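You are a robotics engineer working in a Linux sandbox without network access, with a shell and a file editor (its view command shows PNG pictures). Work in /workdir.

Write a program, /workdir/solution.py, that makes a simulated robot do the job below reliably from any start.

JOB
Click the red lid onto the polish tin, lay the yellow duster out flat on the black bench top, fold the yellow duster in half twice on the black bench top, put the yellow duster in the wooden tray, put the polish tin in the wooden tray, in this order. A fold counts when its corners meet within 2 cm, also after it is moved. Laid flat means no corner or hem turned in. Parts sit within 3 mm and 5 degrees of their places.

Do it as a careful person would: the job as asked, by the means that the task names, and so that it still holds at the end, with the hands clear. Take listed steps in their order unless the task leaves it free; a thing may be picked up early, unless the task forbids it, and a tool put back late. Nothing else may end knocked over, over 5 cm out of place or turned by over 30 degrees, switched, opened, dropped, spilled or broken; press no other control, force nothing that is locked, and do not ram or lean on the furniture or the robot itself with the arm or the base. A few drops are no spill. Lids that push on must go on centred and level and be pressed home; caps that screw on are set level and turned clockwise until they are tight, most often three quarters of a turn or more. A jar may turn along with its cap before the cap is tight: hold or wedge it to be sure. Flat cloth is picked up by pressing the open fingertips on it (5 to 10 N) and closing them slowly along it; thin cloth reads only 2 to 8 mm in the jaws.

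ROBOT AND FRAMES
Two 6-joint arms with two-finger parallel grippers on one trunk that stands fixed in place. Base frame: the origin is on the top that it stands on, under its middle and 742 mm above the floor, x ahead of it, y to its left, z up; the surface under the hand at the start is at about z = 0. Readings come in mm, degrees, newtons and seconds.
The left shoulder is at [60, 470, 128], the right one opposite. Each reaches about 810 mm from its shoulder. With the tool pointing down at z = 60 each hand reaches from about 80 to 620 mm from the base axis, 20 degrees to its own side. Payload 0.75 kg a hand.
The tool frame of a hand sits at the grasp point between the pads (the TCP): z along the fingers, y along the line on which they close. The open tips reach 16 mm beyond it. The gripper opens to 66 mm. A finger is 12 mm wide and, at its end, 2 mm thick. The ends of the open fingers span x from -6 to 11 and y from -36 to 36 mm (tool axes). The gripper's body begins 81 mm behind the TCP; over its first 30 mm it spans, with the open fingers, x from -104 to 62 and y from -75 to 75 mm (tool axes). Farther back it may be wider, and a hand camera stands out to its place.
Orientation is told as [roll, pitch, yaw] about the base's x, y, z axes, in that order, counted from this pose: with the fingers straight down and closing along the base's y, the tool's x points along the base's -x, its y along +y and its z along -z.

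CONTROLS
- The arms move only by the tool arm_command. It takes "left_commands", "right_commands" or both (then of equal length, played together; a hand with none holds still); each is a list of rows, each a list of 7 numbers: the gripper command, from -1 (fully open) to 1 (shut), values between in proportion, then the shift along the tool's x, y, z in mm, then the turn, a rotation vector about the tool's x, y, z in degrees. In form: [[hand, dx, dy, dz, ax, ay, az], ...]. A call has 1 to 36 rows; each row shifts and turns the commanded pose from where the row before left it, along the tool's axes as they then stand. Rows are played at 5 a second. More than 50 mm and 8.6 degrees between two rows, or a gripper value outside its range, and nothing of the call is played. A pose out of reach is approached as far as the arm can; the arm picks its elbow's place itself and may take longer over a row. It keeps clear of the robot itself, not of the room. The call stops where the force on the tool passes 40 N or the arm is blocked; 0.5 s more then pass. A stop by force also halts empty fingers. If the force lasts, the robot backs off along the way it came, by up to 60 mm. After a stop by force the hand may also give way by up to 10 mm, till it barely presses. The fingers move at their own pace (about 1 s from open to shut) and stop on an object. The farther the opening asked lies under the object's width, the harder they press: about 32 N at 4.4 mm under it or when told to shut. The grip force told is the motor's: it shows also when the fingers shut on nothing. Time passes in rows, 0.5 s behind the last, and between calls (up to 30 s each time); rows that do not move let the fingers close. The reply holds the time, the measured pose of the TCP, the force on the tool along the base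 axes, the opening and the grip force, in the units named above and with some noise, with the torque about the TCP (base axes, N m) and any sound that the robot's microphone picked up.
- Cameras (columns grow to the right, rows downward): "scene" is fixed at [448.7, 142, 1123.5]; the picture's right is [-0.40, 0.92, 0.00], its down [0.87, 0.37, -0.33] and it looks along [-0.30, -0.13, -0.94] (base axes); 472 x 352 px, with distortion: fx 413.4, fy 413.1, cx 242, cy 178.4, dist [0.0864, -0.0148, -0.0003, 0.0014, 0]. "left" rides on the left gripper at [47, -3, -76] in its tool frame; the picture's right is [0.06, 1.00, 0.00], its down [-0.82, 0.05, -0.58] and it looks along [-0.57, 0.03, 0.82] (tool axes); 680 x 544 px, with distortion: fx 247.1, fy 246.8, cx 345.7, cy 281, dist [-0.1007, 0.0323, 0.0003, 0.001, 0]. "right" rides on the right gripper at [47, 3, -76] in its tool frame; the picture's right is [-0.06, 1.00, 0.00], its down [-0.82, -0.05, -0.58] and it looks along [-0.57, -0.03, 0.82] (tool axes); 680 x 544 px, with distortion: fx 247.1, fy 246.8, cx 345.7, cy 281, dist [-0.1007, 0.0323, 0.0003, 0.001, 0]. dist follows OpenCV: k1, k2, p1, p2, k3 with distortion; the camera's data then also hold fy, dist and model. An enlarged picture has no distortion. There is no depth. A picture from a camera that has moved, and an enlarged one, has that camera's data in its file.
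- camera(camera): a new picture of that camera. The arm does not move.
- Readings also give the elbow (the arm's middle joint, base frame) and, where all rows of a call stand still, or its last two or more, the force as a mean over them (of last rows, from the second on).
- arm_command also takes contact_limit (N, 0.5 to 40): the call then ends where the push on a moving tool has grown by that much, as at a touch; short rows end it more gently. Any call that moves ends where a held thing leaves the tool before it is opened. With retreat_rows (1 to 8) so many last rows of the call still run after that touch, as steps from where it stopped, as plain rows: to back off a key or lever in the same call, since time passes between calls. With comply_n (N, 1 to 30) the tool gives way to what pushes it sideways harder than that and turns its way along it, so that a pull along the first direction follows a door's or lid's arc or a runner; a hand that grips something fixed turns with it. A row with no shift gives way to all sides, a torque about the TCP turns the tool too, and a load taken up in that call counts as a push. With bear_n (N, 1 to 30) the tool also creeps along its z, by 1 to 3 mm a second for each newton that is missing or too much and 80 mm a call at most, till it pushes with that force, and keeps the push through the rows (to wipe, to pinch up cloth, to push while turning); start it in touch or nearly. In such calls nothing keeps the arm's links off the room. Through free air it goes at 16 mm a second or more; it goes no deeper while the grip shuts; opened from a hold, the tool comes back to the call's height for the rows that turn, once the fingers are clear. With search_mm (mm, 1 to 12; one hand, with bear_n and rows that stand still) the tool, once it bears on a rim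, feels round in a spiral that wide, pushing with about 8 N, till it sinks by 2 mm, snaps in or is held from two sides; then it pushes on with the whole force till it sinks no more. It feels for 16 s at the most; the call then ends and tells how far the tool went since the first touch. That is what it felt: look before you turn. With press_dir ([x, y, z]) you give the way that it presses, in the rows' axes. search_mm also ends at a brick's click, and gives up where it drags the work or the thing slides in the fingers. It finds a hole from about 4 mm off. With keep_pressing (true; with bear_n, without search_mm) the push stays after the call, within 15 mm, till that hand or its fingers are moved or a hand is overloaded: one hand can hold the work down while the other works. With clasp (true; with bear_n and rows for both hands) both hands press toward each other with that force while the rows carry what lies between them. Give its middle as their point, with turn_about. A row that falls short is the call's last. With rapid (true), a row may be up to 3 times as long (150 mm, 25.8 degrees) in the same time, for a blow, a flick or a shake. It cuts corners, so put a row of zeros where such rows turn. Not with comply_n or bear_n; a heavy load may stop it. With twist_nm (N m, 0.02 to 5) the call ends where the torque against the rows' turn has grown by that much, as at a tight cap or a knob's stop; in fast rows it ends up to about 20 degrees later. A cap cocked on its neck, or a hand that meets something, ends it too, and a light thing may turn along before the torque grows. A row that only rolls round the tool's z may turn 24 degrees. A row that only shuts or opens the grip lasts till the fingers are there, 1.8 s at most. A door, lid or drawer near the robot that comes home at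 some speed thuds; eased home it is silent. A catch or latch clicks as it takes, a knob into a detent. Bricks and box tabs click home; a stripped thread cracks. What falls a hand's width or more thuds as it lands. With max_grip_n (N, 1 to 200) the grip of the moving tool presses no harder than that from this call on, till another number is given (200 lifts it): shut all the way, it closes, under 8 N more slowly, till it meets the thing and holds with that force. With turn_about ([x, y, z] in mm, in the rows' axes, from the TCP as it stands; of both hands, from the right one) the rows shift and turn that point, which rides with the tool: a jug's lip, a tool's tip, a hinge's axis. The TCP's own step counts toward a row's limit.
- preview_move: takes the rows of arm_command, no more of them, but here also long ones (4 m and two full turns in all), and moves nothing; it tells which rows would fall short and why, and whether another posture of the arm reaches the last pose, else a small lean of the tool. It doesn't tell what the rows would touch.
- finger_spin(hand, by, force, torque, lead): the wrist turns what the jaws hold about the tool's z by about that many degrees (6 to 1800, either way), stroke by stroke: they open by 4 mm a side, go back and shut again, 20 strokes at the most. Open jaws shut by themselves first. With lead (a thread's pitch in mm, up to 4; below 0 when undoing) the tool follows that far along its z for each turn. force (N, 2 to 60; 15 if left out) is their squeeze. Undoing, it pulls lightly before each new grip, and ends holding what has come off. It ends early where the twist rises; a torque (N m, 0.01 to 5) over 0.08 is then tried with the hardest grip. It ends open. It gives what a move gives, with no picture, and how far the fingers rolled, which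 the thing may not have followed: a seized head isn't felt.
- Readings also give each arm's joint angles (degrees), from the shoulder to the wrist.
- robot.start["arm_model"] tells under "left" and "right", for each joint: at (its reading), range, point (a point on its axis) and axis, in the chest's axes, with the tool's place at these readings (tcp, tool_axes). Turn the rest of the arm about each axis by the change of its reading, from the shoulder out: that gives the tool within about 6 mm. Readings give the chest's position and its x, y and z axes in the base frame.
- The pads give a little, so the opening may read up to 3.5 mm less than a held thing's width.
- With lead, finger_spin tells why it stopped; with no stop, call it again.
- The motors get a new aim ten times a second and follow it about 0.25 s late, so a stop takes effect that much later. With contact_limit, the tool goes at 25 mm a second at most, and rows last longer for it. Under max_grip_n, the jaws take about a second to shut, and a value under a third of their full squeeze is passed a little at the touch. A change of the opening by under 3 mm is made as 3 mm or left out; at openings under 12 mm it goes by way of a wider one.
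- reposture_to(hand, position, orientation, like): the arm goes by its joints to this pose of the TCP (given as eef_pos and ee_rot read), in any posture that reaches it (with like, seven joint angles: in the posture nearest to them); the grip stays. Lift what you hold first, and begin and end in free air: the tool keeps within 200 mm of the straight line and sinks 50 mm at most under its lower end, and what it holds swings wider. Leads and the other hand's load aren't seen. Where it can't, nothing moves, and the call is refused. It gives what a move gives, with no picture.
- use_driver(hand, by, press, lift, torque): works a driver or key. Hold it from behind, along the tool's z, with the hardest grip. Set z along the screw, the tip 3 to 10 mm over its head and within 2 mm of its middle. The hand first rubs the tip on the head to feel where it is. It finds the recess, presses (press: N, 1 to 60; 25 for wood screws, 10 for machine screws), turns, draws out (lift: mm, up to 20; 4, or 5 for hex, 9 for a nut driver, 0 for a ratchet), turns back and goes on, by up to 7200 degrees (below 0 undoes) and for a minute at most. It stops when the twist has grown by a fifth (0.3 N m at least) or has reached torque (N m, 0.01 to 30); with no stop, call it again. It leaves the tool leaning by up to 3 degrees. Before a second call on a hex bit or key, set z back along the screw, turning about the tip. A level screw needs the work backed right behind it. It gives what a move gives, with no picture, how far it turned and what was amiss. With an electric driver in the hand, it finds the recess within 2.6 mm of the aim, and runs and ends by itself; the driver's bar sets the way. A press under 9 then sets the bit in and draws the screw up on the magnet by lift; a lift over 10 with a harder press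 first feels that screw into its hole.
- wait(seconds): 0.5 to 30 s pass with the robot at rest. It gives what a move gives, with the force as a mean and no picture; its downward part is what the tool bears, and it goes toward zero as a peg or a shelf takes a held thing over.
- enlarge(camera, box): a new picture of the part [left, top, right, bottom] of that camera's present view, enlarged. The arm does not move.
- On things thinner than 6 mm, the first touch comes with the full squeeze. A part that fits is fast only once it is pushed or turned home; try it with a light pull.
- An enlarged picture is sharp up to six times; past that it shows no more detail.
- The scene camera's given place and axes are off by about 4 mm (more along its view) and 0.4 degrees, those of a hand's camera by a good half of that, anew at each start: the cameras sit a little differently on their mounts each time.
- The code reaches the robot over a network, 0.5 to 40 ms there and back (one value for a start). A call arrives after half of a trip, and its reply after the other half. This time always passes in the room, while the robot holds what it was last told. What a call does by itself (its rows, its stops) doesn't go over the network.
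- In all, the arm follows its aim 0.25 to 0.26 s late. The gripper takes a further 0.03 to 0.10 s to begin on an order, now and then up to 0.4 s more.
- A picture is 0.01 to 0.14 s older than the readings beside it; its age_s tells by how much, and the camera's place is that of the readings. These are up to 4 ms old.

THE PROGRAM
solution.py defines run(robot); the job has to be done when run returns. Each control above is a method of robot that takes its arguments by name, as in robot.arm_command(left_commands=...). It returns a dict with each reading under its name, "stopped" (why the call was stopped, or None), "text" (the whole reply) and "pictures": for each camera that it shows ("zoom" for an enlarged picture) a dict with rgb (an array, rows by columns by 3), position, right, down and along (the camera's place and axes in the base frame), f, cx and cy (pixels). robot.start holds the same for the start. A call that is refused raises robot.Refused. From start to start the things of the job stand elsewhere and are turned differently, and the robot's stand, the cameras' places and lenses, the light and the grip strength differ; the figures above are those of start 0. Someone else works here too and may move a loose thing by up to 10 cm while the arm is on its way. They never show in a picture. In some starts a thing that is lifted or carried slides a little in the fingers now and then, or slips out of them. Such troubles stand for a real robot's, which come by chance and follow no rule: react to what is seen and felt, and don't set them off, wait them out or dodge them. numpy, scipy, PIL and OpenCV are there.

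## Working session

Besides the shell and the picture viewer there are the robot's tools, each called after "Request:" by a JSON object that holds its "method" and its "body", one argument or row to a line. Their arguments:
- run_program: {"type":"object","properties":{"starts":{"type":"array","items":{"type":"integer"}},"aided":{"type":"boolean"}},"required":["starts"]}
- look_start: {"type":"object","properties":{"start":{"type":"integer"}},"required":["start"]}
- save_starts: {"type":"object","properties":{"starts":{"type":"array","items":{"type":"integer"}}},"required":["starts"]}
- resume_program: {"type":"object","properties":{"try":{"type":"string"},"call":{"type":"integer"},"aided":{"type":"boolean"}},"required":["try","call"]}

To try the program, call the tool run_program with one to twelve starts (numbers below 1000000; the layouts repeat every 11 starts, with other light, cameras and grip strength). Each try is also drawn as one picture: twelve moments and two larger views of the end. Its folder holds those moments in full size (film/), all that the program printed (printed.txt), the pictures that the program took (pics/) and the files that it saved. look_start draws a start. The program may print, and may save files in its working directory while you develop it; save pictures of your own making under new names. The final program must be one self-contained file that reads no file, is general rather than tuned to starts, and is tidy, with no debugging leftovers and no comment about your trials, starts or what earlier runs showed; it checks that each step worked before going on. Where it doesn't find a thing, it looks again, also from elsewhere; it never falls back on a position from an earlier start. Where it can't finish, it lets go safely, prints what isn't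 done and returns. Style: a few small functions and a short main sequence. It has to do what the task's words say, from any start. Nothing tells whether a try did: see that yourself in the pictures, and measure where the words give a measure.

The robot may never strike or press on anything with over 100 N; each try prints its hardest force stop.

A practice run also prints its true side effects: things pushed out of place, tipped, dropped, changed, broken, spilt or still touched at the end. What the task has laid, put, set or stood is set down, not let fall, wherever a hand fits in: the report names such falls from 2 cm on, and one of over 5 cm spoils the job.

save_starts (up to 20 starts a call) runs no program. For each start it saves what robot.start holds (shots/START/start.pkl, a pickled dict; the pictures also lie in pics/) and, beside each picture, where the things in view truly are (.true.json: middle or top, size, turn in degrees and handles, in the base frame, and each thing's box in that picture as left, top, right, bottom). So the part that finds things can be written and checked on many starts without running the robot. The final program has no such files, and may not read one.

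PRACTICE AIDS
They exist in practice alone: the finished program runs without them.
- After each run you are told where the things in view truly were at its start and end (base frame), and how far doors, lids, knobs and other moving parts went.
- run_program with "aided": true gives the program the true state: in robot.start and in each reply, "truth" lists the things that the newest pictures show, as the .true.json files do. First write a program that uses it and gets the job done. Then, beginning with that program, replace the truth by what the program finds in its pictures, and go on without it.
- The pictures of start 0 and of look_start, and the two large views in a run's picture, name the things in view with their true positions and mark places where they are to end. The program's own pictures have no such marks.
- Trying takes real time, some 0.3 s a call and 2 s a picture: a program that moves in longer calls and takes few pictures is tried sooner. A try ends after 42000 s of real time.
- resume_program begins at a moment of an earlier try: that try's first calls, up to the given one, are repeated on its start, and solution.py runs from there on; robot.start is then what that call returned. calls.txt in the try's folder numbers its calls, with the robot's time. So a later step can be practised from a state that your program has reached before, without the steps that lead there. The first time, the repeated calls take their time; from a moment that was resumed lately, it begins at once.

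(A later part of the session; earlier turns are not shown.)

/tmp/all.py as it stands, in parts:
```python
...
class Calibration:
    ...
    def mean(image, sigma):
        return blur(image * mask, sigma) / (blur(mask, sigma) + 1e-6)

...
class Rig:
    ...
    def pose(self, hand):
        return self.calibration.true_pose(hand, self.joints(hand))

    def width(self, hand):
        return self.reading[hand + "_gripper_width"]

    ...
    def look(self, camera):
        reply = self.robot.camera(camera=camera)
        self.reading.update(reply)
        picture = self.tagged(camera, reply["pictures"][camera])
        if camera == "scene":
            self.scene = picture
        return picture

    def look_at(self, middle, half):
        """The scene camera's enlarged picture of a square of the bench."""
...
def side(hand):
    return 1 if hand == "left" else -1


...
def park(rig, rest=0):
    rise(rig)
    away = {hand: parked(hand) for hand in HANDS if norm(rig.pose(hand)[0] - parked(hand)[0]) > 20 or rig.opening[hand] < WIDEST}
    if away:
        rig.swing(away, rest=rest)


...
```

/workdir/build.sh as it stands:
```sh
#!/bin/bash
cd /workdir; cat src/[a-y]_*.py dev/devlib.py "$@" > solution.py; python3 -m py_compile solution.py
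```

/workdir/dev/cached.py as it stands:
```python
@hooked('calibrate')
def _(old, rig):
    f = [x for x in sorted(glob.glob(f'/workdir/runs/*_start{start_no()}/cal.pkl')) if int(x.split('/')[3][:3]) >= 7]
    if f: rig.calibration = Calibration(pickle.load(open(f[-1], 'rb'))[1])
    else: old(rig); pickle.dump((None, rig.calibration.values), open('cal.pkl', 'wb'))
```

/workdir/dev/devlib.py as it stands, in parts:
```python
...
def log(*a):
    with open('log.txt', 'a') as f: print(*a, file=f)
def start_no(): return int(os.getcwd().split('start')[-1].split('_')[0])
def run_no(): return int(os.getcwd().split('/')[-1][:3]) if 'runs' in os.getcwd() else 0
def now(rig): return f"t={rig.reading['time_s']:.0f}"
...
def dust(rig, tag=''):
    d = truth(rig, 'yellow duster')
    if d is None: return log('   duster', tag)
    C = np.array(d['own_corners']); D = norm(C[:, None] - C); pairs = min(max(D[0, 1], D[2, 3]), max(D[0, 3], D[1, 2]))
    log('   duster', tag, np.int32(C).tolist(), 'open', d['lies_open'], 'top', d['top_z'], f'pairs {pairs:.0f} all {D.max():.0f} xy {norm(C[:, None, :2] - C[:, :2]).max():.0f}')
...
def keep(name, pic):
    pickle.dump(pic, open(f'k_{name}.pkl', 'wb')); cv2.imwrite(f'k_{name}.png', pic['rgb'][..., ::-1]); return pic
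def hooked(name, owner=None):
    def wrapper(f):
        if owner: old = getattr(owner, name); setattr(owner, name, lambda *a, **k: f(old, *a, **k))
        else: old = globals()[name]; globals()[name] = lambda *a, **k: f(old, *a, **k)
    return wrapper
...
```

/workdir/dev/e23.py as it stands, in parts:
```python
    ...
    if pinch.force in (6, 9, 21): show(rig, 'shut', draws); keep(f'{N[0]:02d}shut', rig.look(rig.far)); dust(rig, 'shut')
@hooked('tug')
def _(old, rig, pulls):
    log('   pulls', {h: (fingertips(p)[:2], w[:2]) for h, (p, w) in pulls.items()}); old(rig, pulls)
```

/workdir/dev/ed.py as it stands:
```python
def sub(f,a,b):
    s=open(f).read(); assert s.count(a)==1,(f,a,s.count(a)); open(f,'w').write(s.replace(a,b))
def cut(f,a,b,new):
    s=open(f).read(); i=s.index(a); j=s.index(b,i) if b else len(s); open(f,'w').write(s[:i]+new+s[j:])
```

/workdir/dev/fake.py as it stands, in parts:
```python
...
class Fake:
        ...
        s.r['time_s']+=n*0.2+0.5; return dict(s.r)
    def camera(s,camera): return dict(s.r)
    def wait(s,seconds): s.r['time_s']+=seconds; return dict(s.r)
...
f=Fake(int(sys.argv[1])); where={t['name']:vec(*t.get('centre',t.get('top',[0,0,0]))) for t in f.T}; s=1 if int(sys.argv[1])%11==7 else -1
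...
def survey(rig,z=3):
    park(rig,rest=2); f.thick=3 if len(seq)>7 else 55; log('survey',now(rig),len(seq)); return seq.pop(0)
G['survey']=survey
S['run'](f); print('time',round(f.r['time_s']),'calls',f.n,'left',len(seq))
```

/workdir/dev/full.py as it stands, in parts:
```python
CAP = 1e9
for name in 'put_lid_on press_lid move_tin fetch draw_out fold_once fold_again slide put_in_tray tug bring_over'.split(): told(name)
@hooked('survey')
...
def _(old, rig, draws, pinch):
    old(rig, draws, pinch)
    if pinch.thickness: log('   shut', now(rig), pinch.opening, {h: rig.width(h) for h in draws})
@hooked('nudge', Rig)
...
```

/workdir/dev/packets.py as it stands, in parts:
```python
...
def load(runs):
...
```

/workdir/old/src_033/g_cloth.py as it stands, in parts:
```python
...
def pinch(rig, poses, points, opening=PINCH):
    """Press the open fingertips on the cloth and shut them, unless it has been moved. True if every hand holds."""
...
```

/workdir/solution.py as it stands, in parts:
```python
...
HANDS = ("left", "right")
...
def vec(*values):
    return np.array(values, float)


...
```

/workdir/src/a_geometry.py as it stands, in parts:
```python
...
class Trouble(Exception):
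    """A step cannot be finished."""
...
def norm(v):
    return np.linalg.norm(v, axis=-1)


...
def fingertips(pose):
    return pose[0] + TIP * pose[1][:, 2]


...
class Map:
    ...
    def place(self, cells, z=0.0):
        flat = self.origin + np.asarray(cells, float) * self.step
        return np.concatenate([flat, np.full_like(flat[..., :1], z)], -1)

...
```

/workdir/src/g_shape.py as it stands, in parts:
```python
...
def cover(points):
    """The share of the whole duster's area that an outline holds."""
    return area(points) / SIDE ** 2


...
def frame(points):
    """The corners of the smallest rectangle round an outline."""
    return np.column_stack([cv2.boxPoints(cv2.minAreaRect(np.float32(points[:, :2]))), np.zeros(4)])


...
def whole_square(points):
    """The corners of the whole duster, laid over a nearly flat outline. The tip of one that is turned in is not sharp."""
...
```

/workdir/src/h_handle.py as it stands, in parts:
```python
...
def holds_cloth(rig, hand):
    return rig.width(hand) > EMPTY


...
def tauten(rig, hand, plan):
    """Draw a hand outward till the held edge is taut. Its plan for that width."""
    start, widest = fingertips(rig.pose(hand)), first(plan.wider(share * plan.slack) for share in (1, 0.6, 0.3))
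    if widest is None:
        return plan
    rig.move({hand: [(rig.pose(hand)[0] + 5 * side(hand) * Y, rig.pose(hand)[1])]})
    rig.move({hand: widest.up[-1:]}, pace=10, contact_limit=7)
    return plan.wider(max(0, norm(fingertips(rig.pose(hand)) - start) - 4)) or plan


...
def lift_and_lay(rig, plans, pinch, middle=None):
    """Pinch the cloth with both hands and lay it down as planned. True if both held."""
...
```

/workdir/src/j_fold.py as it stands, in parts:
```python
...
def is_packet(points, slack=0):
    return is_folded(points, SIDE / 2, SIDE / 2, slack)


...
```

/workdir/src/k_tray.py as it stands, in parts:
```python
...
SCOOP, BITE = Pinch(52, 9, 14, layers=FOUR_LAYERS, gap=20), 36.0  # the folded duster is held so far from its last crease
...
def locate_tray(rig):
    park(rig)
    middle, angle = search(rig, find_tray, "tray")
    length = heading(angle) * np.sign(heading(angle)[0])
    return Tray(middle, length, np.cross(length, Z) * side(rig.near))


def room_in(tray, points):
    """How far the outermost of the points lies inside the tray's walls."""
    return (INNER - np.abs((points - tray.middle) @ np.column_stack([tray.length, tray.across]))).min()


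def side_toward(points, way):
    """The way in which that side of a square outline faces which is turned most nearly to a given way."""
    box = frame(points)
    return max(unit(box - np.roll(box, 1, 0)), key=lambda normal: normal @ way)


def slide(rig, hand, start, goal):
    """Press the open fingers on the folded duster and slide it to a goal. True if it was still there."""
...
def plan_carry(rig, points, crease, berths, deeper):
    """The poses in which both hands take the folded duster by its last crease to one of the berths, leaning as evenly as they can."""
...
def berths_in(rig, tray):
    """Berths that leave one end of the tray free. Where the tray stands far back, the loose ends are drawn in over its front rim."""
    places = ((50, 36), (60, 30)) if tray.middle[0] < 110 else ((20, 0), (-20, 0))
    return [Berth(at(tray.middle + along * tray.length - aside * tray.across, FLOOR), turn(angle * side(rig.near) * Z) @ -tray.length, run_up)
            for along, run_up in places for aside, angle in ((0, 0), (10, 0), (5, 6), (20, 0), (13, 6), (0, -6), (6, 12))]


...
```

```bash
cd /workdir && python3 - <<'EOF'
import sys; sys.path.insert(0,'dev')
from ed import *
sub('dev/full.py',"    if pinch.thickness: log(","    if pinch.layers[0]: log(")
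sub('dev/full.py',"put_in_tray tug bring_over'","put_in_tray bring_over unfold lay_out'")
open('dev/full.py','a').write('''@hooked('tug')
def _(old, rig, pulls):
    log(f'> tug {now(rig)}', *[f"{h} {'stroke' if o else 'pull'} at {fingertips(p)[:2]} way {w[:2]} lean {np.degrees(np.arccos(-p[1][2, 2])):.0f};" for h, (p, w, o) in pulls.items()]); old(rig, pulls)
@hooked('survey')
def _(old, rig, *a):
    points = old(rig, *a)
    if cover(points) > 0.88: log('   flaws', [(int(c.place[0]), int(c.place[1]), round(c.short), bool(c.sharp)) for c in whole_square(points)])
    return points
@hooked('tauten')
def _(old, rig, hand, plan):
    a = {h: fingertips(rig.pose(h)) for h in HANDS}; w = [rig.width(h) for h in HANDS]; F = [rig.reading[h + '_ft_force'] for h in HANDS]; t = rig.reading['time_s']
    out = old(rig, hand, plan)
    log(f"   tauten {now(rig)} took {rig.reading['time_s'] - t:.1f} slack {plan.slack:.0f} apart {norm(a['left'] - a['right']):.0f} moved", *[fingertips(rig.pose(h)) - a[h] for h in (rig.near, rig.far)],
        'w', w, [rig.width(h) for h in HANDS], 'F', F, [rig.reading[h + '_ft_force'] for h in HANDS], 'replanned', out is not plan)
    if 'truth' in rig.reading: keep(f'{N[0]:02d}taut', rig.look(rig.far)); dust(rig, 'taut')
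    return out
''')
open('dev/e31.py','w').write('''CAP = 1040
S = dict(t0=0, t=0, cycle=0, scoops=0, tag=None)
SCOOPS = [(16, 9), (26, 9), (20, 16)]
def snap(rig, tag, cameras=()):
    for c in cameras: keep(f'{N[0]:02d}{tag}_{c}', rig.look(c))
    if cameras: keep(f'{N[0]:02d}{tag}_zoom', rig.look_at(vec(235, 90 * side(rig.near), 0), 200))
    rig.look('scene'); dust(rig, f"{S['tag']} {tag} {now(rig)} tips {[np.round(fingertips(rig.pose(h)), 1).tolist() for h in HANDS]} w={[rig.width(h) for h in HANDS]}")
@hooked('slide_fingers')
def _(old, rig, draws, before, after, press):
    if S['tag'] and before: snap(rig, 'rocked')
    old(rig, draws, before, after, press)
    if S['tag']: snap(rig, 'slid' if before else 'putback')
@hooked('shut_higher')
def _(old, rig, hands, gap):
    old(rig, hands, gap); snap(rig, 'higher')
@hooked('pinch_up')
def _(old, rig, *a):
    out = old(rig, *a)
    if S['tag'] and out: snap(rig, 'lifted', HANDS)
    return out
def tagged(name):
    @hooked(name)
    def _(old, rig, *a):
        S['tag'] = name; out = old(rig, *a); S['tag'] = None; return out
tagged('fold_once'); tagged('fold_again')
@hooked('follow')
def _(old, rig, paths, pace, rest=0):
    old(rig, paths, pace, rest)
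    if S['tag'] and rest: keep(f'{N[0]:02d}hangfar', rig.look(rig.far))
    if S['tag'] and not rest: snap(rig, 'down')
@hooked('tauten')
def _(old, rig, hand, plan):
    if len(glob.glob('/workdir/runs/%03d_start*/lost*' % run_no())) >= 5 or start_no() in (203, 108): return plan
    out = old(rig, hand, plan)
    if not all(holds_cloth(rig, h) for h in HANDS): open(f'lost{N[0]}', 'w').close()
    return out
@hooked('stroke')
def _(old, *a):
    global ROCK
    ROCK = 3.0 if (N[0] + start_no()) % 3 else 0.5; out = old(*a); log('   roll', ROCK, out is not None); ROCK = 3.0
    return out
@hooked('survey')
def _(old, rig, *a):
    S['t'] = rig.reading['time_s']; return old(rig, *a)
@hooked('is_flat')
def _(old, points, slack=0):
    strict = old(points, slack)
    if cover(points) > 0.95: log('   flat?', strict)
    return strict or old(points, 12 * (S['t'] - S['t0'] > (230 if S['cycle'] else 380)))
def fold_twice(rig, points):
    for step, before, after in ((fold_once, is_flat, is_strip), (fold_again, is_strip, is_packet)):
        for wider in (0, 4, 8, 2):
            step(rig, points, wider)
            points = survey(rig, 6)
            if not before(points, 12):
                break
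        log('   accepted', after(points))
        if not after(points, 12): return None
    return points
def put_in_tray(rig, points):
    for attempt in range(3):
        tray, middle, crease = locate_tray(rig), frame(points).mean(0), side_toward(points, -X)
        if room_in(tray, middle) > 0 or not is_packet(points, 25): break
        if plans := plan_carry(rig, points, crease, berths_in(rig, tray), 4 * (attempt % 3)):
            gap, force = SCOOPS[(S['scoops'] + start_no()) % 3]; S['scoops'] += 1; S['tag'] = 'scoop'; log('> scoop', now(rig), gap, force)
            lift_and_lay(rig, plans, SCOOP._replace(gap=gap, force=force), middle); S['tag'] = None
        else:
            slide(rig, rig.near, middle, vec(250, 70 * side(rig.near), 0))
        points = survey(rig, 10); log('   packet?', is_packet(points, 3), 'room', round(room_in(tray, points)))
    return False
@hooked('unfold')
def _(old, rig):
    S['t0'] = rig.reading['time_s']; S['cycle'] += 1; return old(rig)
''')
EOF
./build.sh dev/full.py && for n in 16 17 18; do python3 dev/fake.py $n; done; cat /tmp/dry_start16/log.txt | cut -c1-250
```

```text
time 226 calls 129 left 4
time 237 calls 135 left 4
time 245 calls 140 left 4
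   tray [190. 250.   0.] 18 None
> put_lid_on t=2 right [1.6 0.  0. ]
< put_lid_on True
> press_lid t=22 right
< press_lid True
   tin t=29 [ 343.  -540.    38.5] None
> lay_out t=29 0
survey t=29 15
survey t=29 14
> fetch t=29 . 15
survey t=52 13
> draw_out t=52 . [240. -10.   0.] Pinch(opening=48, force=11, slant=0, thinnest=1.65, layers=(0, inf), gap=0) 0
   pinch t=63 (48, 11, 0, 1.65, (0, inf), 0) True right at [ 239.  -287.4] closing 56 lean 0 w=3
survey t=77 12
> sheet +x twist -20 length 298 worth 2.32
   pinch t=90 (48, 11, 0, 1.65, (0, inf), 0) True left at [289.  -32.9] closing 65 lean 24 w=3 right at [ 365.8 -243.7] closing 155 lean 24 w=3
   duster hang w=[3, 3]
survey t=105 11
> fold_once t=105 . 0
   pinch t=117 (47, 10, 0, 0.7, (0, inf), 0) True left at [227.4 -24.2] closing 3 lean 0 w=3 right at [ 242.6 -315.8] closing -177 lean 0 w=3
   duster hang w=[3, 3]
< fold_once True
survey t=131 10
> fold_again t=131 . 0
   shut t=144 46 {'left': 3, 'right': 3}
   pinch t=145 (46, 21, 28, 0.7, (2.85, inf), 0) True left at [231.2 -33.5] closing 2 lean 30 w=3 right at [ 235.1 -146.5] closing -178 lean 30 w=3
   duster hang w=[3, 3]
< fold_again True
survey t=158 9
> put_in_tray t=158 .
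   tray [190. 250.   0.] 18 None
   shut t=170 52 {'left': 20.001300000000004}
   shut t=176 52 {'right': 20.001300000000004}
   pinch t=179 (52, 9, 14, 0.7, (2.85, 5.6), 20) True left at [187.4  -9.9] closing -2 lean 16 w=3 right at [ 183.3 -110. ] closing 178 lean 47 w=3
   duster hang w=[3, 3]
survey t=192 8
   tray [190. 250.   0.] 18 None
< put_in_tray True
   tray [190. 250.   0.] 18 None
   tin t=192 [ 343.  -540.    38.5] None
survey t=192 7
> move_tin t=192 right [ 343.  -540.    38.5] [260. -25.   0.] 12
   tray [190. 250.   0.] 18 None
   tin t=208 [260.  -25.   38.5] None
survey t=208 6
> move_tin t=208 left [260.  -25.   38.5] [ 73.4 259.4   6. ] 44
   tray [190. 250.   0.] 18 None
   tin t=226 [ 73.4 259.4  38.5] None
survey t=226 5
```

```bash
cd /workdir && python3 - <<'EOF'
s=open('dev/fake.py').read()
s=s.replace("G['survey']=survey\n","""G['survey']=survey
if len(sys.argv)>2:
    rng=np.random.default_rng(1)
    seq=[pickle.load(open(x,'rb'))[0] for d in sys.argv[2:] for x in sorted(glob.glob('/workdir/runs/'+d+'/t_*lie.pkl'))]
    def survey(rig,z=3):
        park(rig,rest=2); f.thick=rng.choice([3,3,3,3,3,1.2,6.5]); log('survey',now(rig),len(seq)); G['PATIENCE']=G['CAP']=1e9
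        if not seq: raise Trouble('end of replay')
        return seq.pop(0).copy()
    G['survey']=survey
""")
s=s.replace("def camera(s,camera): return dict(s.r)","def camera(s,camera): return dict(s.r)")
open('dev/fake.py','w').write(s)
EOF
./build.sh dev/full.py dev/e31.py && python3 dev/fake.py 16 053_start110 053_start103 053_start105 053_start200 053_start208 2>&1 | tail -20; grep -c . /tmp/dry_start16/log.txt; grep "tauten\|stroke\|unfold\|putback\|scoop" /tmp/dry_start16/log.txt | cut -c1-230 | head -70
```

```text
Traceback (most recent call last):
  File "/workdir/dev/fake.py", line 54, in <module>
    S['run'](f); print('time',round(f.r['time_s']),'calls',f.n,'left',len(seq))
    ~^^^^^^^
KeyError: 'run'
1
```

```bash
cd /workdir && python3 dev/fake.py 18 053_start117 053_start117 049_start205 2>&1 | tail; grep "tauten\|stroke\|unfold" /tmp/dry_start18/log.txt | cut -c1-230 | head -30;  python3 dev/fake.py 17 053_start100 053_start107 053_start108 053_start203 053_start210 053_start212 049_start200 049_start208 2>&1 | tail -20
```

```text
Traceback (most recent call last):
  File "/workdir/dev/fake.py", line 54, in <module>
    S['run'](f); print('time',round(f.r['time_s']),'calls',f.n,'left',len(seq))
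    ~^^^^^^^
KeyError: 'run'
Traceback (most recent call last):
  File "/workdir/dev/fake.py", line 54, in <module>
    S['run'](f); print('time',round(f.r['time_s']),'calls',f.n,'left',len(seq))
    ~^^^^^^^
KeyError: 'run'
```

```bash
cd /workdir && sed -i "s/^S\['run'\](f)/G['run'](f)/" dev/fake.py && python3 dev/fake.py 16 053_start110 053_start103 053_start105 053_start200 053_start208 2>&1 | tail -20; grep -c . /tmp/dry_start16/log.txt; grep "tauten\|stroke\|unfold\|putback\|scoop" /tmp/dry_start16/log.txt | cut -c1-230 | head -70
```

```text
t 439.1 left TRUNK [ 94.7 -63.5  41.6]
t 439.1 left TRUNK [ 93.4 -63.6  46. ]
t 667.1 right TRUNK [-139.1  -93.1   49.4]
t 667.1 right TRUNK [-145.8  -87.4   29.6]
t 668.8 right TRUNK [-145.8  -87.4   29.6]
t 669.5 right TRUNK [-135.7  -95.9   59.3]
call 388 t 724.1 left LIMIT [ 315.8 -164.4   30.8] [-73.   71.5  11.3  18.1  73.1 -38.1] [-73.   69.2  17.4  18.5  69.5 -39.4]
call 388 t 724.1 left LIMIT [ 315.5 -163.4   38.7] [-73.   70.7  11.3  18.1  73.9 -37.9] [-73.   71.5  11.3  18.1  73.1 -38.1]
call 388 t 724.1 left LIMIT [ 315.2 -162.4   46.5] [-73.   70.   11.3  18.   74.6 -37.6] [-73.   70.7  11.3  18.1  73.9 -37.9]
t 1189.4 right TRUNK [99.6 31.4 21.4]
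t 1189.4 right TRUNK [99.6 31.4 21.4]
call 727 t 1368.0 right LIMIT [ 191.2 -114.6   91. ] [  62.4   -7.6  141.2   86.7   14.1 -108.1] [  62.4   -0.4  143.7  121.9   16.6 -144.6]
t 1527.9 left TRUNK [ 77.7 -49.9 106.6]
t 1531.2 left TRUNK [ 78.5 -52.9  99.2]
t 1535.3 left TRUNK [ 86.2 -64.9  20.5]
t 1535.3 left TRUNK [ 86.2 -64.9  20.5]
t 1546.7 left TRUNK [ 82.8 -49.1 240. ]
t 1546.7 left TRUNK [ 79.3 -44.8 264.9]
Stopped, as end of replay: the duster is not folded and in the tray; the tin is not in the tray
time 1791 calls 934 left 0
395
   tauten t=107 took 4.6 slack 169 apart 137 moved [  -0.  -177.6   -5.6] [0. 0. 0.] w [np.float64(6.5), np.float64(6.5)] [np.float64(6.5), np.float64(6.5)] F [[0.8, -0.4, 0.0], [0.4, 0.2, 0.7]] [[0.8, -0.4, 0.0], [0.4, 0.2, 0.7]]
   tauten t=144 took 3.6 slack 117 apart 129 moved [   0.  -125.4   -5.6] [0. 0. 0.] w [np.float64(3.0), np.float64(3.0)] [np.float64(3.0), np.float64(3.0)] F [[0.8, -0.4, 0.0], [0.4, 0.2, 0.7]] [[0.8, -0.4, 0.0], [0.4, 0.2, 0.7]]
   tauten t=183 took 3.4 slack 112 apart 115 moved [  -0.  -118.9   -4.8] [0. 0. 0.] w [np.float64(3.0), np.float64(3.0)] [np.float64(3.0), np.float64(3.0)] F [[0.8, -0.4, 0.0], [0.4, 0.2, 0.7]] [[0.8, -0.4, 0.0], [0.4, 0.2, 0.7]]
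> tug t=235 left stroke at [109.4 -69.7] way [-23.2  23.5] lean 24; right stroke at [ 337.5 -279.8] way [ 23.2 -23.5] lean 24;
   tauten t=269 took 2.8 slack 83 apart 124 moved [ -0.  -92.5  -6.4] [0. 0. 0.] w [np.float64(3.0), np.float64(3.0)] [np.float64(3.0), np.float64(3.0)] F [[0.8, -0.4, 0.0], [0.4, 0.2, 0.7]] [[0.8, -0.4, 0.0], [0.4, 0.2, 0.7]] rep
> tug t=280 right stroke at [  85.9 -262. ] way [-25.8 -20.6] lean 12; left stroke at [336.1 -78.9] way [25.8 20.6] lean 30;
> tug t=309 right stroke at [ 336.  -270.7] way [ 23.  -23.7] lean 24; left stroke at [109.9 -58.4] way [-23.   23.7] lean 24;
   tauten t=404 took 2.6 slack 66 apart 159 moved [  0.  -74.8  -5.6] [0. 0. 0.] w [np.float64(3.0), np.float64(3.0)] [np.float64(3.0), np.float64(3.0)] F [[0.8, -0.4, 0.0], [0.4, 0.2, 0.7]] [[0.8, -0.4, 0.0], [0.4, 0.2, 0.7]] rep
   tauten t=434 took 2.8 slack 78 apart 151 moved [  0.  -85.   -4.9] [0. 0. 0.] w [np.float64(3.0), np.float64(3.0)] [np.float64(3.0), np.float64(3.0)] F [[0.8, -0.4, 0.0], [0.4, 0.2, 0.7]] [[0.8, -0.4, 0.0], [0.4, 0.2, 0.7]] rep
   duster fold_again putback t=529 tips [[232.7, -45.7, 10.0], [238.6, -156.8, 10.0]] w=[45.9987, 45.9987]
> scoop t=534 26 9
   duster scoop rocked t=544 tips [[198.5, -17.9, 13.3], [194.8, -113.4, 18.8]] w=[52.001400000000004, 52.001400000000004]
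   duster scoop slid t=546 tips [[211.4, -18.5, 14.7], [194.8, -113.4, 18.8]] w=[26.000700000000002, 52.001400000000004]
   duster scoop rocked t=550 tips [[211.4, -18.5, 14.7], [194.8, -113.4, 18.8]] w=[26.000700000000002, 52.001400000000004]
   duster scoop slid t=552 tips [[211.4, -18.5, 14.7], [207.5, -114.0, 20.2]] w=[26.000700000000002, 26.000700000000002]
   duster scoop higher t=554 tips [[211.4, -18.5, 21.7], [207.5, -114.0, 27.2]] w=[np.float64(3.0), np.float64(3.0)]
   duster scoop lifted t=555 tips [[211.4, -18.5, 45.7], [207.5, -114.0, 51.2]] w=[np.float64(3.0), np.float64(3.0)]
   duster scoop down t=562 tips [[125.8, 283.6, 21.2], [136.5, 188.6, 26.8]] w=[np.float64(3.0), np.float64(3.0)]
> unfold t=568
   tauten t=590 took 4.2 slack 152 apart 114 moved [  -0.  -160.3   -5.6] [0. 0. 0.] w [np.float64(3.0), np.float64(3.0)] [np.float64(3.0), np.float64(3.0)] F [[0.8, -0.4, 0.0], [0.4, 0.2, 0.7]] [[0.8, -0.4, 0.0], [0.4, 0.2, 0.7]]
   tauten t=622 took 4.2 slack 151 apart 113 moved [  -0.  -159.4   -5.6] [0. 0. 0.] w [np.float64(3.0), np.float64(3.0)] [np.float64(3.0), np.float64(3.0)] F [[0.8, -0.4, 0.0], [0.4, 0.2, 0.7]] [[0.8, -0.4, 0.0], [0.4, 0.2, 0.7]]
   tauten t=654 took 4.2 slack 152 apart 112 moved [  -0.  -160.4   -5.6] [0. 0. 0.] w [np.float64(1.2), np.float64(1.2)] [np.float64(1.2), np.float64(1.2)] F [[0.8, -0.4, 0.0], [0.4, 0.2, 0.7]] [[0.8, -0.4, 0.0], [0.4, 0.2, 0.7]]
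   tauten t=732 took 1.8 slack 31 apart 207 moved [  0.  -35.7  -3.3] [0. 0. 0.] w [np.float64(3.0), np.float64(3.0)] [np.float64(3.0), np.float64(3.0)] F [[0.8, -0.4, 0.0], [0.4, 0.2, 0.7]] [[0.8, -0.4, 0.0], [0.4, 0.2, 0.7]] rep
   tauten t=768 took 2.0 slack 35 apart 186 moved [ -1.1 -35.9  -0.8] [0. 0. 0.] w [np.float64(6.5), np.float64(6.5)] [np.float64(6.5), np.float64(6.5)] F [[0.8, -0.4, 0.0], [0.4, 0.2, 0.7]] [[0.8, -0.4, 0.0], [0.4, 0.2, 0.7]] rep
> tug t=823 right pull at [ 362.3 -313.6] way [ 10.7 -15.6] lean 0; left stroke at [113.1 -58.9] way [-22.4  24.2] lean 24;
> scoop t=918 20 16
   duster scoop rocked t=927 tips [[196.4, -11.2, 13.3], [200.4, -109.9, 18.8]] w=[52.001400000000004, 52.001400000000004]
   duster scoop slid t=929 tips [[212.0, -10.7, 15.0], [200.4, -109.9, 18.8]] w=[20.001300000000004, 52.001400000000004]
   duster scoop rocked t=935 tips [[212.0, -10.7, 15.0], [200.4, -109.9, 18.8]] w=[20.0, 52.001400000000004]
   duster scoop slid t=937 tips [[212.0, -10.7, 15.0], [216.0, -109.4, 20.5]] w=[20.0, 20.001300000000004]
   duster scoop higher t=940 tips [[212.0, -10.7, 22.0], [216.0, -109.4, 27.5]] w=[np.float64(3.0), np.float64(3.0)]
   duster scoop lifted t=941 tips [[212.0, -10.7, 46.0], [216.0, -109.4, 51.5]] w=[np.float64(3.0), np.float64(3.0)]
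   duster scoop down t=948 tips [[125.8, 287.8, 21.2], [136.8, 189.7, 26.8]] w=[np.float64(3.0), np.float64(3.0)]
> scoop t=955 16 9
   duster scoop rocked t=964 tips [[213.6, -4.6, 13.7], [211.2, -99.4, 18.8]] w=[52.001400000000004, 52.001400000000004]
   duster scoop slid t=966 tips [[230.8, -4.3, 15.5], [211.2, -99.4, 18.8]] w=[15.9984, 52.001400000000004]
   duster scoop rocked t=970 tips [[230.8, -4.3, 15.5], [211.2, -99.4, 18.8]] w=[15.9984, 52.001400000000004]
   duster scoop slid t=972 tips [[230.8, -4.3, 15.5], [228.6, -99.1, 20.6]] w=[15.9984, 15.9984]
   duster scoop higher t=974 tips [[230.8, -4.3, 22.5], [228.6, -99.1, 27.6]] w=[np.float64(3.0), np.float64(3.0)]
   duster scoop lifted t=975 tips [[230.8, -4.3, 46.5], [228.6, -99.1, 51.6]] w=[np.float64(3.0), np.float64(3.0)]
   duster scoop down t=982 tips [[132.3, 284.2, 21.6], [138.4, 189.5, 26.8]] w=[np.float64(3.0), np.float64(3.0)]
> unfold t=988
   tauten t=1010 took 4.2 slack 145 apart 98 moved [   0.  -153.9   -5.6] [0. 0. 0.] w [np.float64(3.0), np.float64(3.0)] [np.float64(3.0), np.float64(3.0)] F [[0.8, -0.4, 0.0], [0.4, 0.2, 0.7]] [[0.8, -0.4, 0.0], [0.4, 0.2, 0.7]]
   tauten t=1042 took 4.4 slack 163 apart 104 moved [  -0.  -172.2   -6.4] [0. 0. 0.] w [np.float64(3.0), np.float64(3.0)] [np.float64(3.0), np.float64(3.0)] F [[0.8, -0.4, 0.0], [0.4, 0.2, 0.7]] [[0.8, -0.4, 0.0], [0.4, 0.2, 0.7]
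   tauten t=1074 took 4.4 slack 161 apart 106 moved [   0.  -169.    -5.6] [0. 0. 0.] w [np.float64(3.0), np.float64(3.0)] [np.float64(3.0), np.float64(3.0)] F [[0.8, -0.4, 0.0], [0.4, 0.2, 0.7]] [[0.8, -0.4, 0.0], [0.4, 0.2, 0.7]
> scoop t=1306 26 9
   duster scoop rocked t=1316 tips [[198.1, -7.0, 13.3], [190.4, -107.1, 18.8]] w=[52.001400000000004, 52.001400000000004]
   duster scoop slid t=1318 tips [[210.6, -8.0, 14.7], [190.4, -107.1, 18.8]] w=[26.000700000000002, 52.001400000000004]
   duster scoop rocked t=1322 tips [[210.6, -8.0, 14.7], [190.4, -107.1, 18.8]] w=[26.000700000000002, 52.001400000000004]
   duster scoop slid t=1324 tips [[210.6, -8.0, 14.7], [203.0, -108.1, 20.2]] w=[26.000700000000002, 26.000700000000002]
   duster scoop higher t=1326 tips [[210.6, -8.0, 21.7], [203.0, -108.1, 27.2]] w=[np.float64(3.0), np.float64(3.0)]
   duster scoop lifted t=1327 tips [[210.6, -8.0, 45.7], [203.0, -108.1, 51.2]] w=[np.float64(3.0), np.float64(3.0)]
   duster scoop down t=1334 tips [[126.1, 288.8, 21.2], [137.0, 189.0, 26.8]] w=[np.float64(3.0), np.float64(3.0)]
> scoop t=1340 20 16
   duster scoop rocked t=1350 tips [[209.2, -7.0, 13.7], [202.4, -103.4, 18.8]] w=[52.001400000000004, 52.001400000000004]
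   duster scoop slid t=1352 tips [[224.2, -7.7, 15.3], [202.4, -103.4, 18.8]] w=[20.001300000000004, 52.001400000000004]
   duster scoop rocked t=1358 tips [[224.2, -7.7, 15.3], [202.4, -103.4, 18.8]] w=[20.0, 52.001400000000004]
   duster scoop slid t=1359 tips [[224.2, -7.7, 15.3], [217.5, -104.1, 20.4]] w=[20.0, 20.001300000000004]
   duster scoop higher t=1363 tips [[224.2, -7.7, 22.3], [217.5, -104.1, 27.4]] w=[np.float64(1.2), np.float64(1.2)]
   duster scoop putback t=1367 tips [[199.9, -6.6, 12.1], [192.9, -102.9, 17.2]] w=[52.001400000000004, 52.001400000000004]
> unfold t=1372
   tauten t=1394 took 4.4 slack 154 apart 105 moved [   0.  -162.9   -5.6] [0. 0. 0.] w [np.float64(3.0), np.float64(3.0)] [np.float64(3.0), np.float64(3.0)] F [[0.8, -0.4, 0.0], [0.4, 0.2, 0.7]] [[0.8, -0.4, 0.0], [0.4, 0.2, 0.7]
   tauten t=1426 took 4.4 slack 154 apart 103 moved [   0.  -162.5   -5.6] [0. 0. 0.] w [np.float64(6.5), np.float64(6.5)] [np.float64(6.5), np.float64(6.5)] F [[0.8, -0.4, 0.0], [0.4, 0.2, 0.7]] [[0.8, -0.4, 0.0], [0.4, 0.2, 0.7]
   tauten t=1458 took 4.4 slack 154 apart 101 moved [   0.  -163.9   -6.4] [0. 0. 0.] w [np.float64(3.0), np.float64(3.0)] [np.float64(3.0), np.float64(3.0)] F [[0.8, -0.4, 0.0], [0.4, 0.2, 0.7]] [[0.8, -0.4, 0.0], [0.4, 0.2, 0.7]
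   tauten t=1517 took 2.4 slack 58 apart 161 moved [  0.  -65.   -4.9] [0. 0. 0.] w [np.float64(3.0), np.float64(3.0)] [np.float64(3.0), np.float64(3.0)] F [[0.8, -0.4, 0.0], [0.4, 0.2, 0.7]] [[0.8, -0.4, 0.0], [0.4, 0.2, 0.7]] re
   tauten t=1553 took 2.0 slack 33 apart 186 moved [  0.  -39.6  -4.1] [0. 0. 0.] w [np.float64(3.0), np.float64(3.0)] [np.float64(3.0), np.float64(3.0)] F [[0.8, -0.4, 0.0], [0.4, 0.2, 0.7]] [[0.8, -0.4, 0.0], [0.4, 0.2, 0.7]] re
> scoop t=1660 16 9
   duster scoop rocked t=1670 tips [[192.8, -12.1, 13.3], [195.2, -110.9, 18.8]] w=[52.001400000000004, 52.001400000000004]
   duster scoop slid t=1671 tips [[210.7, -11.3, 15.2], [195.2, -110.9, 18.8]] w=[15.9984, 52.001400000000004]
   duster scoop rocked t=1675 tips [[210.7, -11.3, 15.2], [195.2, -110.9, 18.8]] w=[15.9984, 52.001400000000004]
```

```bash
cd /workdir && python3 dev/fake.py 18 053_start117 053_start117 049_start205 2>&1 | tail; grep "tauten\|stroke\|unfold" /tmp/dry_start18/log.txt | cut -c1-230 | head -30;  python3 dev/fake.py 17 053_start100 053_start107 053_start108 053_start203 053_start210 053_start212 049_start200 049_start208 2>&1 | tail -20
```

```text
call 878 t 1617.1 right LIMIT [121.1 204.7  38.5] [ 75.4  72.6  11.4  34.7  75.7 118.2] [ 75.4  73.4  11.3  34.8  75.1 117.7]
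call 878 t 1617.1 right LIMIT [120.9 203.9  46.4] [ 75.4  71.9  11.4  34.6  76.3 118.6] [ 75.4  72.6  11.4  34.7  75.7 118.2]
call 911 t 1679.8 right LIMIT [120.5 207.   22.9] [ 75.6  74.1  11.3  34.8  74.2 117.7] [ 75.8  68.   23.7  35.9  69.  114.1]
call 911 t 1679.8 right LIMIT [122.3 206.6  22.7] [ 75.4  74.2  11.3  34.9  74.3 117.6] [ 75.6  74.1  11.3  34.8  74.2 117.7]
call 911 t 1679.8 right LIMIT [122.3 206.6  22.7] [ 75.4  74.2  11.3  34.9  74.3 117.6] [ 75.4  74.2  11.3  34.9  74.3 117.6]
call 912 t 1681.5 right LIMIT [122.1 205.9  30.6] [ 75.4  73.4  11.3  34.7  74.9 118. ] [ 75.4  74.2  11.3  34.9  74.3 117.6]
call 912 t 1681.5 right LIMIT [121.9 205.2  38.5] [ 75.4  72.7  11.3  34.6  75.5 118.4] [ 75.4  73.4  11.3  34.7  74.9 118. ]
call 912 t 1681.5 right LIMIT [121.7 204.3  46.4] [ 75.4  71.9  11.3  34.5  76.2 118.9] [ 75.4  72.7  11.3  34.6  75.5 118.4]
Stopped, as end of replay: the duster is not folded and in the tray; the tin is not in the tray
time 1728 calls 932 left 0
   tauten t=146 took 2.8 slack 75 apart 151 moved [-1.6 77.4 -1.7] [0. 0. 0.] w [np.float64(3.0), np.float64(3.0)] [np.float64(3.0), np.float64(3.0)] F [[0.4, 0.5, -0.3], [-0.2, 0.1, 0.4]] [[0.4, 0.5, -0.3], [-0.2, 0.1, 0.4]] repl
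> unfold t=323
   tauten t=345 took 4.2 slack 152 apart 108 moved [ -0.  160.8  -5.6] [0. 0. 0.] w [np.float64(1.2), np.float64(1.2)] [np.float64(1.2), np.float64(1.2)] F [[0.4, 0.5, -0.3], [-0.2, 0.1, 0.4]] [[0.4, 0.5, -0.3], [-0.2, 0.1, 0.4]] 
   tauten t=377 took 4.2 slack 153 apart 108 moved [ -0.  161.5  -5.6] [0. 0. 0.] w [np.float64(3.0), np.float64(3.0)] [np.float64(3.0), np.float64(3.0)] F [[0.4, 0.5, -0.3], [-0.2, 0.1, 0.4]] [[0.4, 0.5, -0.3], [-0.2, 0.1, 0.4]] 
   tauten t=409 took 4.4 slack 154 apart 106 moved [  0.  162.5  -5.6] [0. 0. 0.] w [np.float64(3.0), np.float64(3.0)] [np.float64(3.0), np.float64(3.0)] F [[0.4, 0.5, -0.3], [-0.2, 0.1, 0.4]] [[0.4, 0.5, -0.3], [-0.2, 0.1, 0.4]] 
   tauten t=522 took 2.8 slack 75 apart 151 moved [-1.6 77.4 -1.7] [0. 0. 0.] w [np.float64(6.5), np.float64(6.5)] [np.float64(6.5), np.float64(6.5)] F [[0.4, 0.5, -0.3], [-0.2, 0.1, 0.4]] [[0.4, 0.5, -0.3], [-0.2, 0.1, 0.4]] repl
> unfold t=700
   tauten t=722 took 4.2 slack 152 apart 108 moved [ -0.  160.8  -5.6] [0. 0. 0.] w [np.float64(3.0), np.float64(3.0)] [np.float64(3.0), np.float64(3.0)] F [[0.4, 0.5, -0.3], [-0.2, 0.1, 0.4]] [[0.4, 0.5, -0.3], [-0.2, 0.1, 0.4]] 
   tauten t=755 took 4.2 slack 153 apart 108 moved [  0.  161.5  -5.6] [0. 0. 0.] w [np.float64(3.0), np.float64(3.0)] [np.float64(3.0), np.float64(3.0)] F [[0.4, 0.5, -0.3], [-0.2, 0.1, 0.4]] [[0.4, 0.5, -0.3], [-0.2, 0.1, 0.4]] 
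   tauten t=787 took 4.4 slack 154 apart 106 moved [  0.  162.5  -5.6] [0. 0. 0.] w [np.float64(3.0), np.float64(3.0)] [np.float64(3.0), np.float64(3.0)] F [[0.4, 0.5, -0.3], [-0.2, 0.1, 0.4]] [[0.4, 0.5, -0.3], [-0.2, 0.1, 0.4]] 
   tauten t=902 took 4.6 slack 173 apart 129 moved [ -0.  181.4  -5.6] [0. 0. 0.] w [np.float64(6.5), np.float64(6.5)] [np.float64(6.5), np.float64(6.5)] F [[0.4, 0.5, -0.3], [-0.2, 0.1, 0.4]] [[0.4, 0.5, -0.3], [-0.2, 0.1, 0.4]] 
   tauten t=1000 took 3.8 slack 130 apart 140 moved [  0.  139.4  -6.4] [0. 0. 0.] w [np.float64(3.0), np.float64(3.0)] [np.float64(3.0), np.float64(3.0)] F [[0.4, 0.5, -0.3], [-0.2, 0.1, 0.4]] [[0.4, 0.5, -0.3], [-0.2, 0.1, 0.4]]
   tauten t=1036 took 2.4 slack 58 apart 181 moved [ 1.2 63.3 -3.3] [0. 0. 0.] w [np.float64(3.0), np.float64(3.0)] [np.float64(3.0), np.float64(3.0)] F [[0.4, 0.5, -0.3], [-0.2, 0.1, 0.4]] [[0.4, 0.5, -0.3], [-0.2, 0.1, 0.4]] rep
   tauten t=1088 took 2.0 slack 34 apart 184 moved [-0.  39.8 -4. ] [0. 0. 0.] w [np.float64(3.0), np.float64(3.0)] [np.float64(3.0), np.float64(3.0)] F [[0.4, 0.5, -0.3], [-0.2, 0.1, 0.4]] [[0.4, 0.5, -0.3], [-0.2, 0.1, 0.4]] rep
   tauten t=1126 took 3.6 slack 121 apart 123 moved [ -3.1 122.7  -2.5] [0. 0. 0.] w [np.float64(3.0), np.float64(3.0)] [np.float64(3.0), np.float64(3.0)] F [[0.4, 0.5, -0.3], [-0.2, 0.1, 0.4]] [[0.4, 0.5, -0.3], [-0.2, 0.1, 0.4]]
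   tauten t=1191 took 3.4 slack 113 apart 132 moved [ -3.2 114.7  -2.5] [0. 0. 0.] w [np.float64(3.0), np.float64(3.0)] [np.float64(3.0), np.float64(3.0)] F [[0.4, 0.5, -0.3], [-0.2, 0.1, 0.4]] [[0.4, 0.5, -0.3], [-0.2, 0.1, 0.4]]
   tauten t=1255 took 3.4 slack 113 apart 132 moved [ -3.2 114.7  -2.5] [0. 0. 0.] w [np.float64(6.5), np.float64(6.5)] [np.float64(6.5), np.float64(6.5)] F [[0.4, 0.5, -0.3], [-0.2, 0.1, 0.4]] [[0.4, 0.5, -0.3], [-0.2, 0.1, 0.4]]
   tauten t=1314 took 3.4 slack 111 apart 125 moved [ -3.2 113.5  -2.5] [0. 0. 0.] w [np.float64(6.5), np.float64(6.5)] [np.float64(6.5), np.float64(6.5)] F [[0.4, 0.5, -0.3], [-0.2, 0.1, 0.4]] [[0.4, 0.5, -0.3], [-0.2, 0.1, 0.4]]
   tauten t=1406 took 3.4 slack 111 apart 124 moved [ -3.2 113.5  -2.5] [0. 0. 0.] w [np.float64(3.0), np.float64(3.0)] [np.float64(3.0), np.float64(3.0)] F [[0.4, 0.5, -0.3], [-0.2, 0.1, 0.4]] [[0.4, 0.5, -0.3], [-0.2, 0.1, 0.4]]
   tauten t=1470 took 3.4 slack 113 apart 132 moved [ -3.2 114.7  -2.5] [0. 0. 0.] w [np.float64(6.5), np.float64(6.5)] [np.float64(6.5), np.float64(6.5)] F [[0.4, 0.5, -0.3], [-0.2, 0.1, 0.4]] [[0.4, 0.5, -0.3], [-0.2, 0.1, 0.4]]
   tauten t=1563 took 3.4 slack 113 apart 125 moved [ -3.2 114.7  -2.5] [0. 0. 0.] w [np.float64(3.0), np.float64(3.0)] [np.float64(3.0), np.float64(3.0)] F [[0.4, 0.5, -0.3], [-0.2, 0.1, 0.4]] [[0.4, 0.5, -0.3], [-0.2, 0.1, 0.4]]
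   tauten t=1627 took 3.4 slack 111 apart 131 moved [ -3.2 113.4  -2.5] [0. 0. 0.] w [np.float64(6.5), np.float64(6.5)] [np.float64(6.5), np.float64(6.5)] F [[0.4, 0.5, -0.3], [-0.2, 0.1, 0.4]] [[0.4, 0.5, -0.3], [-0.2, 0.1, 0.4]]
   tauten t=1692 took 3.4 slack 113 apart 132 moved [ -3.2 114.7  -2.5] [0. 0. 0.] w [np.float64(3.0), np.float64(3.0)] [np.float64(3.0), np.float64(3.0)] F [[0.4, 0.5, -0.3], [-0.2, 0.1, 0.4]] [[0.4, 0.5, -0.3], [-0.2, 0.1, 0.4]]
t 1361.9 right TRUNK [103.7 -53.2  21.1]
t 1361.9 right TRUNK [103.7 -53.2  21.1]
t 1531.7 left TRUNK [140.7  22.4  22.5]
t 1531.7 left TRUNK [140.7  22.4  22.5]
t 1897.6 left TRUNK [ 88.7 -56.8  20.5]
t 1897.6 left TRUNK [ 88.7 -56.8  20.5]
t 1903.1 left TRUNK [ 73.6 -40.2 209.1]
t 1903.1 left TRUNK [ 68.  -34.1 233.8]
t 1903.1 left TRUNK [ 62.5 -28.  258.6]
t 1903.1 left TRUNK [ 35.7 -47.1 318.1]
call 1191 t 2258.0 left LIMIT [225.2 -49.7  22.8] [ -84.9   73.8   13.9   40.1  113.  -112. ] [ -85.1   69.2   23.1   38.9  109.5 -115.3]
call 1191 t 2258.0 left LIMIT [225.2 -49.7  22.8] [ -84.9   73.8   13.9   40.1  113.  -112. ] [ -84.9   73.8   13.9   40.1  113.  -112. ]
call 1197 t 2265.6 left LIMIT [225.2 -49.3  30.8] [ -84.9   74.3   11.3   40.7  114.6 -110.6] [ -84.9   73.8   13.9   40.1  113.  -112. ]
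call 1197 t 2265.6 left LIMIT [225.1 -48.7  38.7] [ -84.9   73.5   11.3   40.9  115.1 -110. ] [ -84.9   74.3   11.3   40.7  114.6 -110.6]
call 1197 t 2265.6 left LIMIT [225.  -47.9  46.7] [ -84.9   72.8   11.3   41.2  115.7 -109.5] [ -84.9   73.5   11.3   40.9  115.1 -110. ]
t 2588.6 right TRUNK [105.4 -49.   21.7]
t 2588.6 right TRUNK [105.4 -49.   21.7]
call 1523 t 2870.6 right LIMIT [ 176.9 -121.2   91.1] [ 65.2  -9.5 139.4  49.5  15.3 -71. ] [  65.2   -2.8  142.4   87.7   11.6 -110.2]
Stopped, as end of replay: the duster is not folded and in the tray; the tin is not in the tray
time 3207 calls 1703 left 0
```

```bash
cd /workdir && sed -i 's/norm(fingertips(rig.pose(hand)) - start) - 4)) or plan/norm(fingertips(rig.pose(hand)) - start) - 8)) or plan/' src/h_handle.py && df -h /workdir | tail -1; du -sh runs/053_start110 runs; ./build.sh dev/full.py dev/e31.py && python3 dev/fake.py 16 053_start103 2>&1 | tail -2; ./build.sh dev/cached.py dev/full.py dev/e31.py
```

```text
/dev/vda        252G  6.1G   76G   8% /
23M	runs/053_start110
4.0G	runs
Stopped, as end of replay: the duster is not folded and in the tray; the tin is not in the tray
time 353 calls 198 left 0
```

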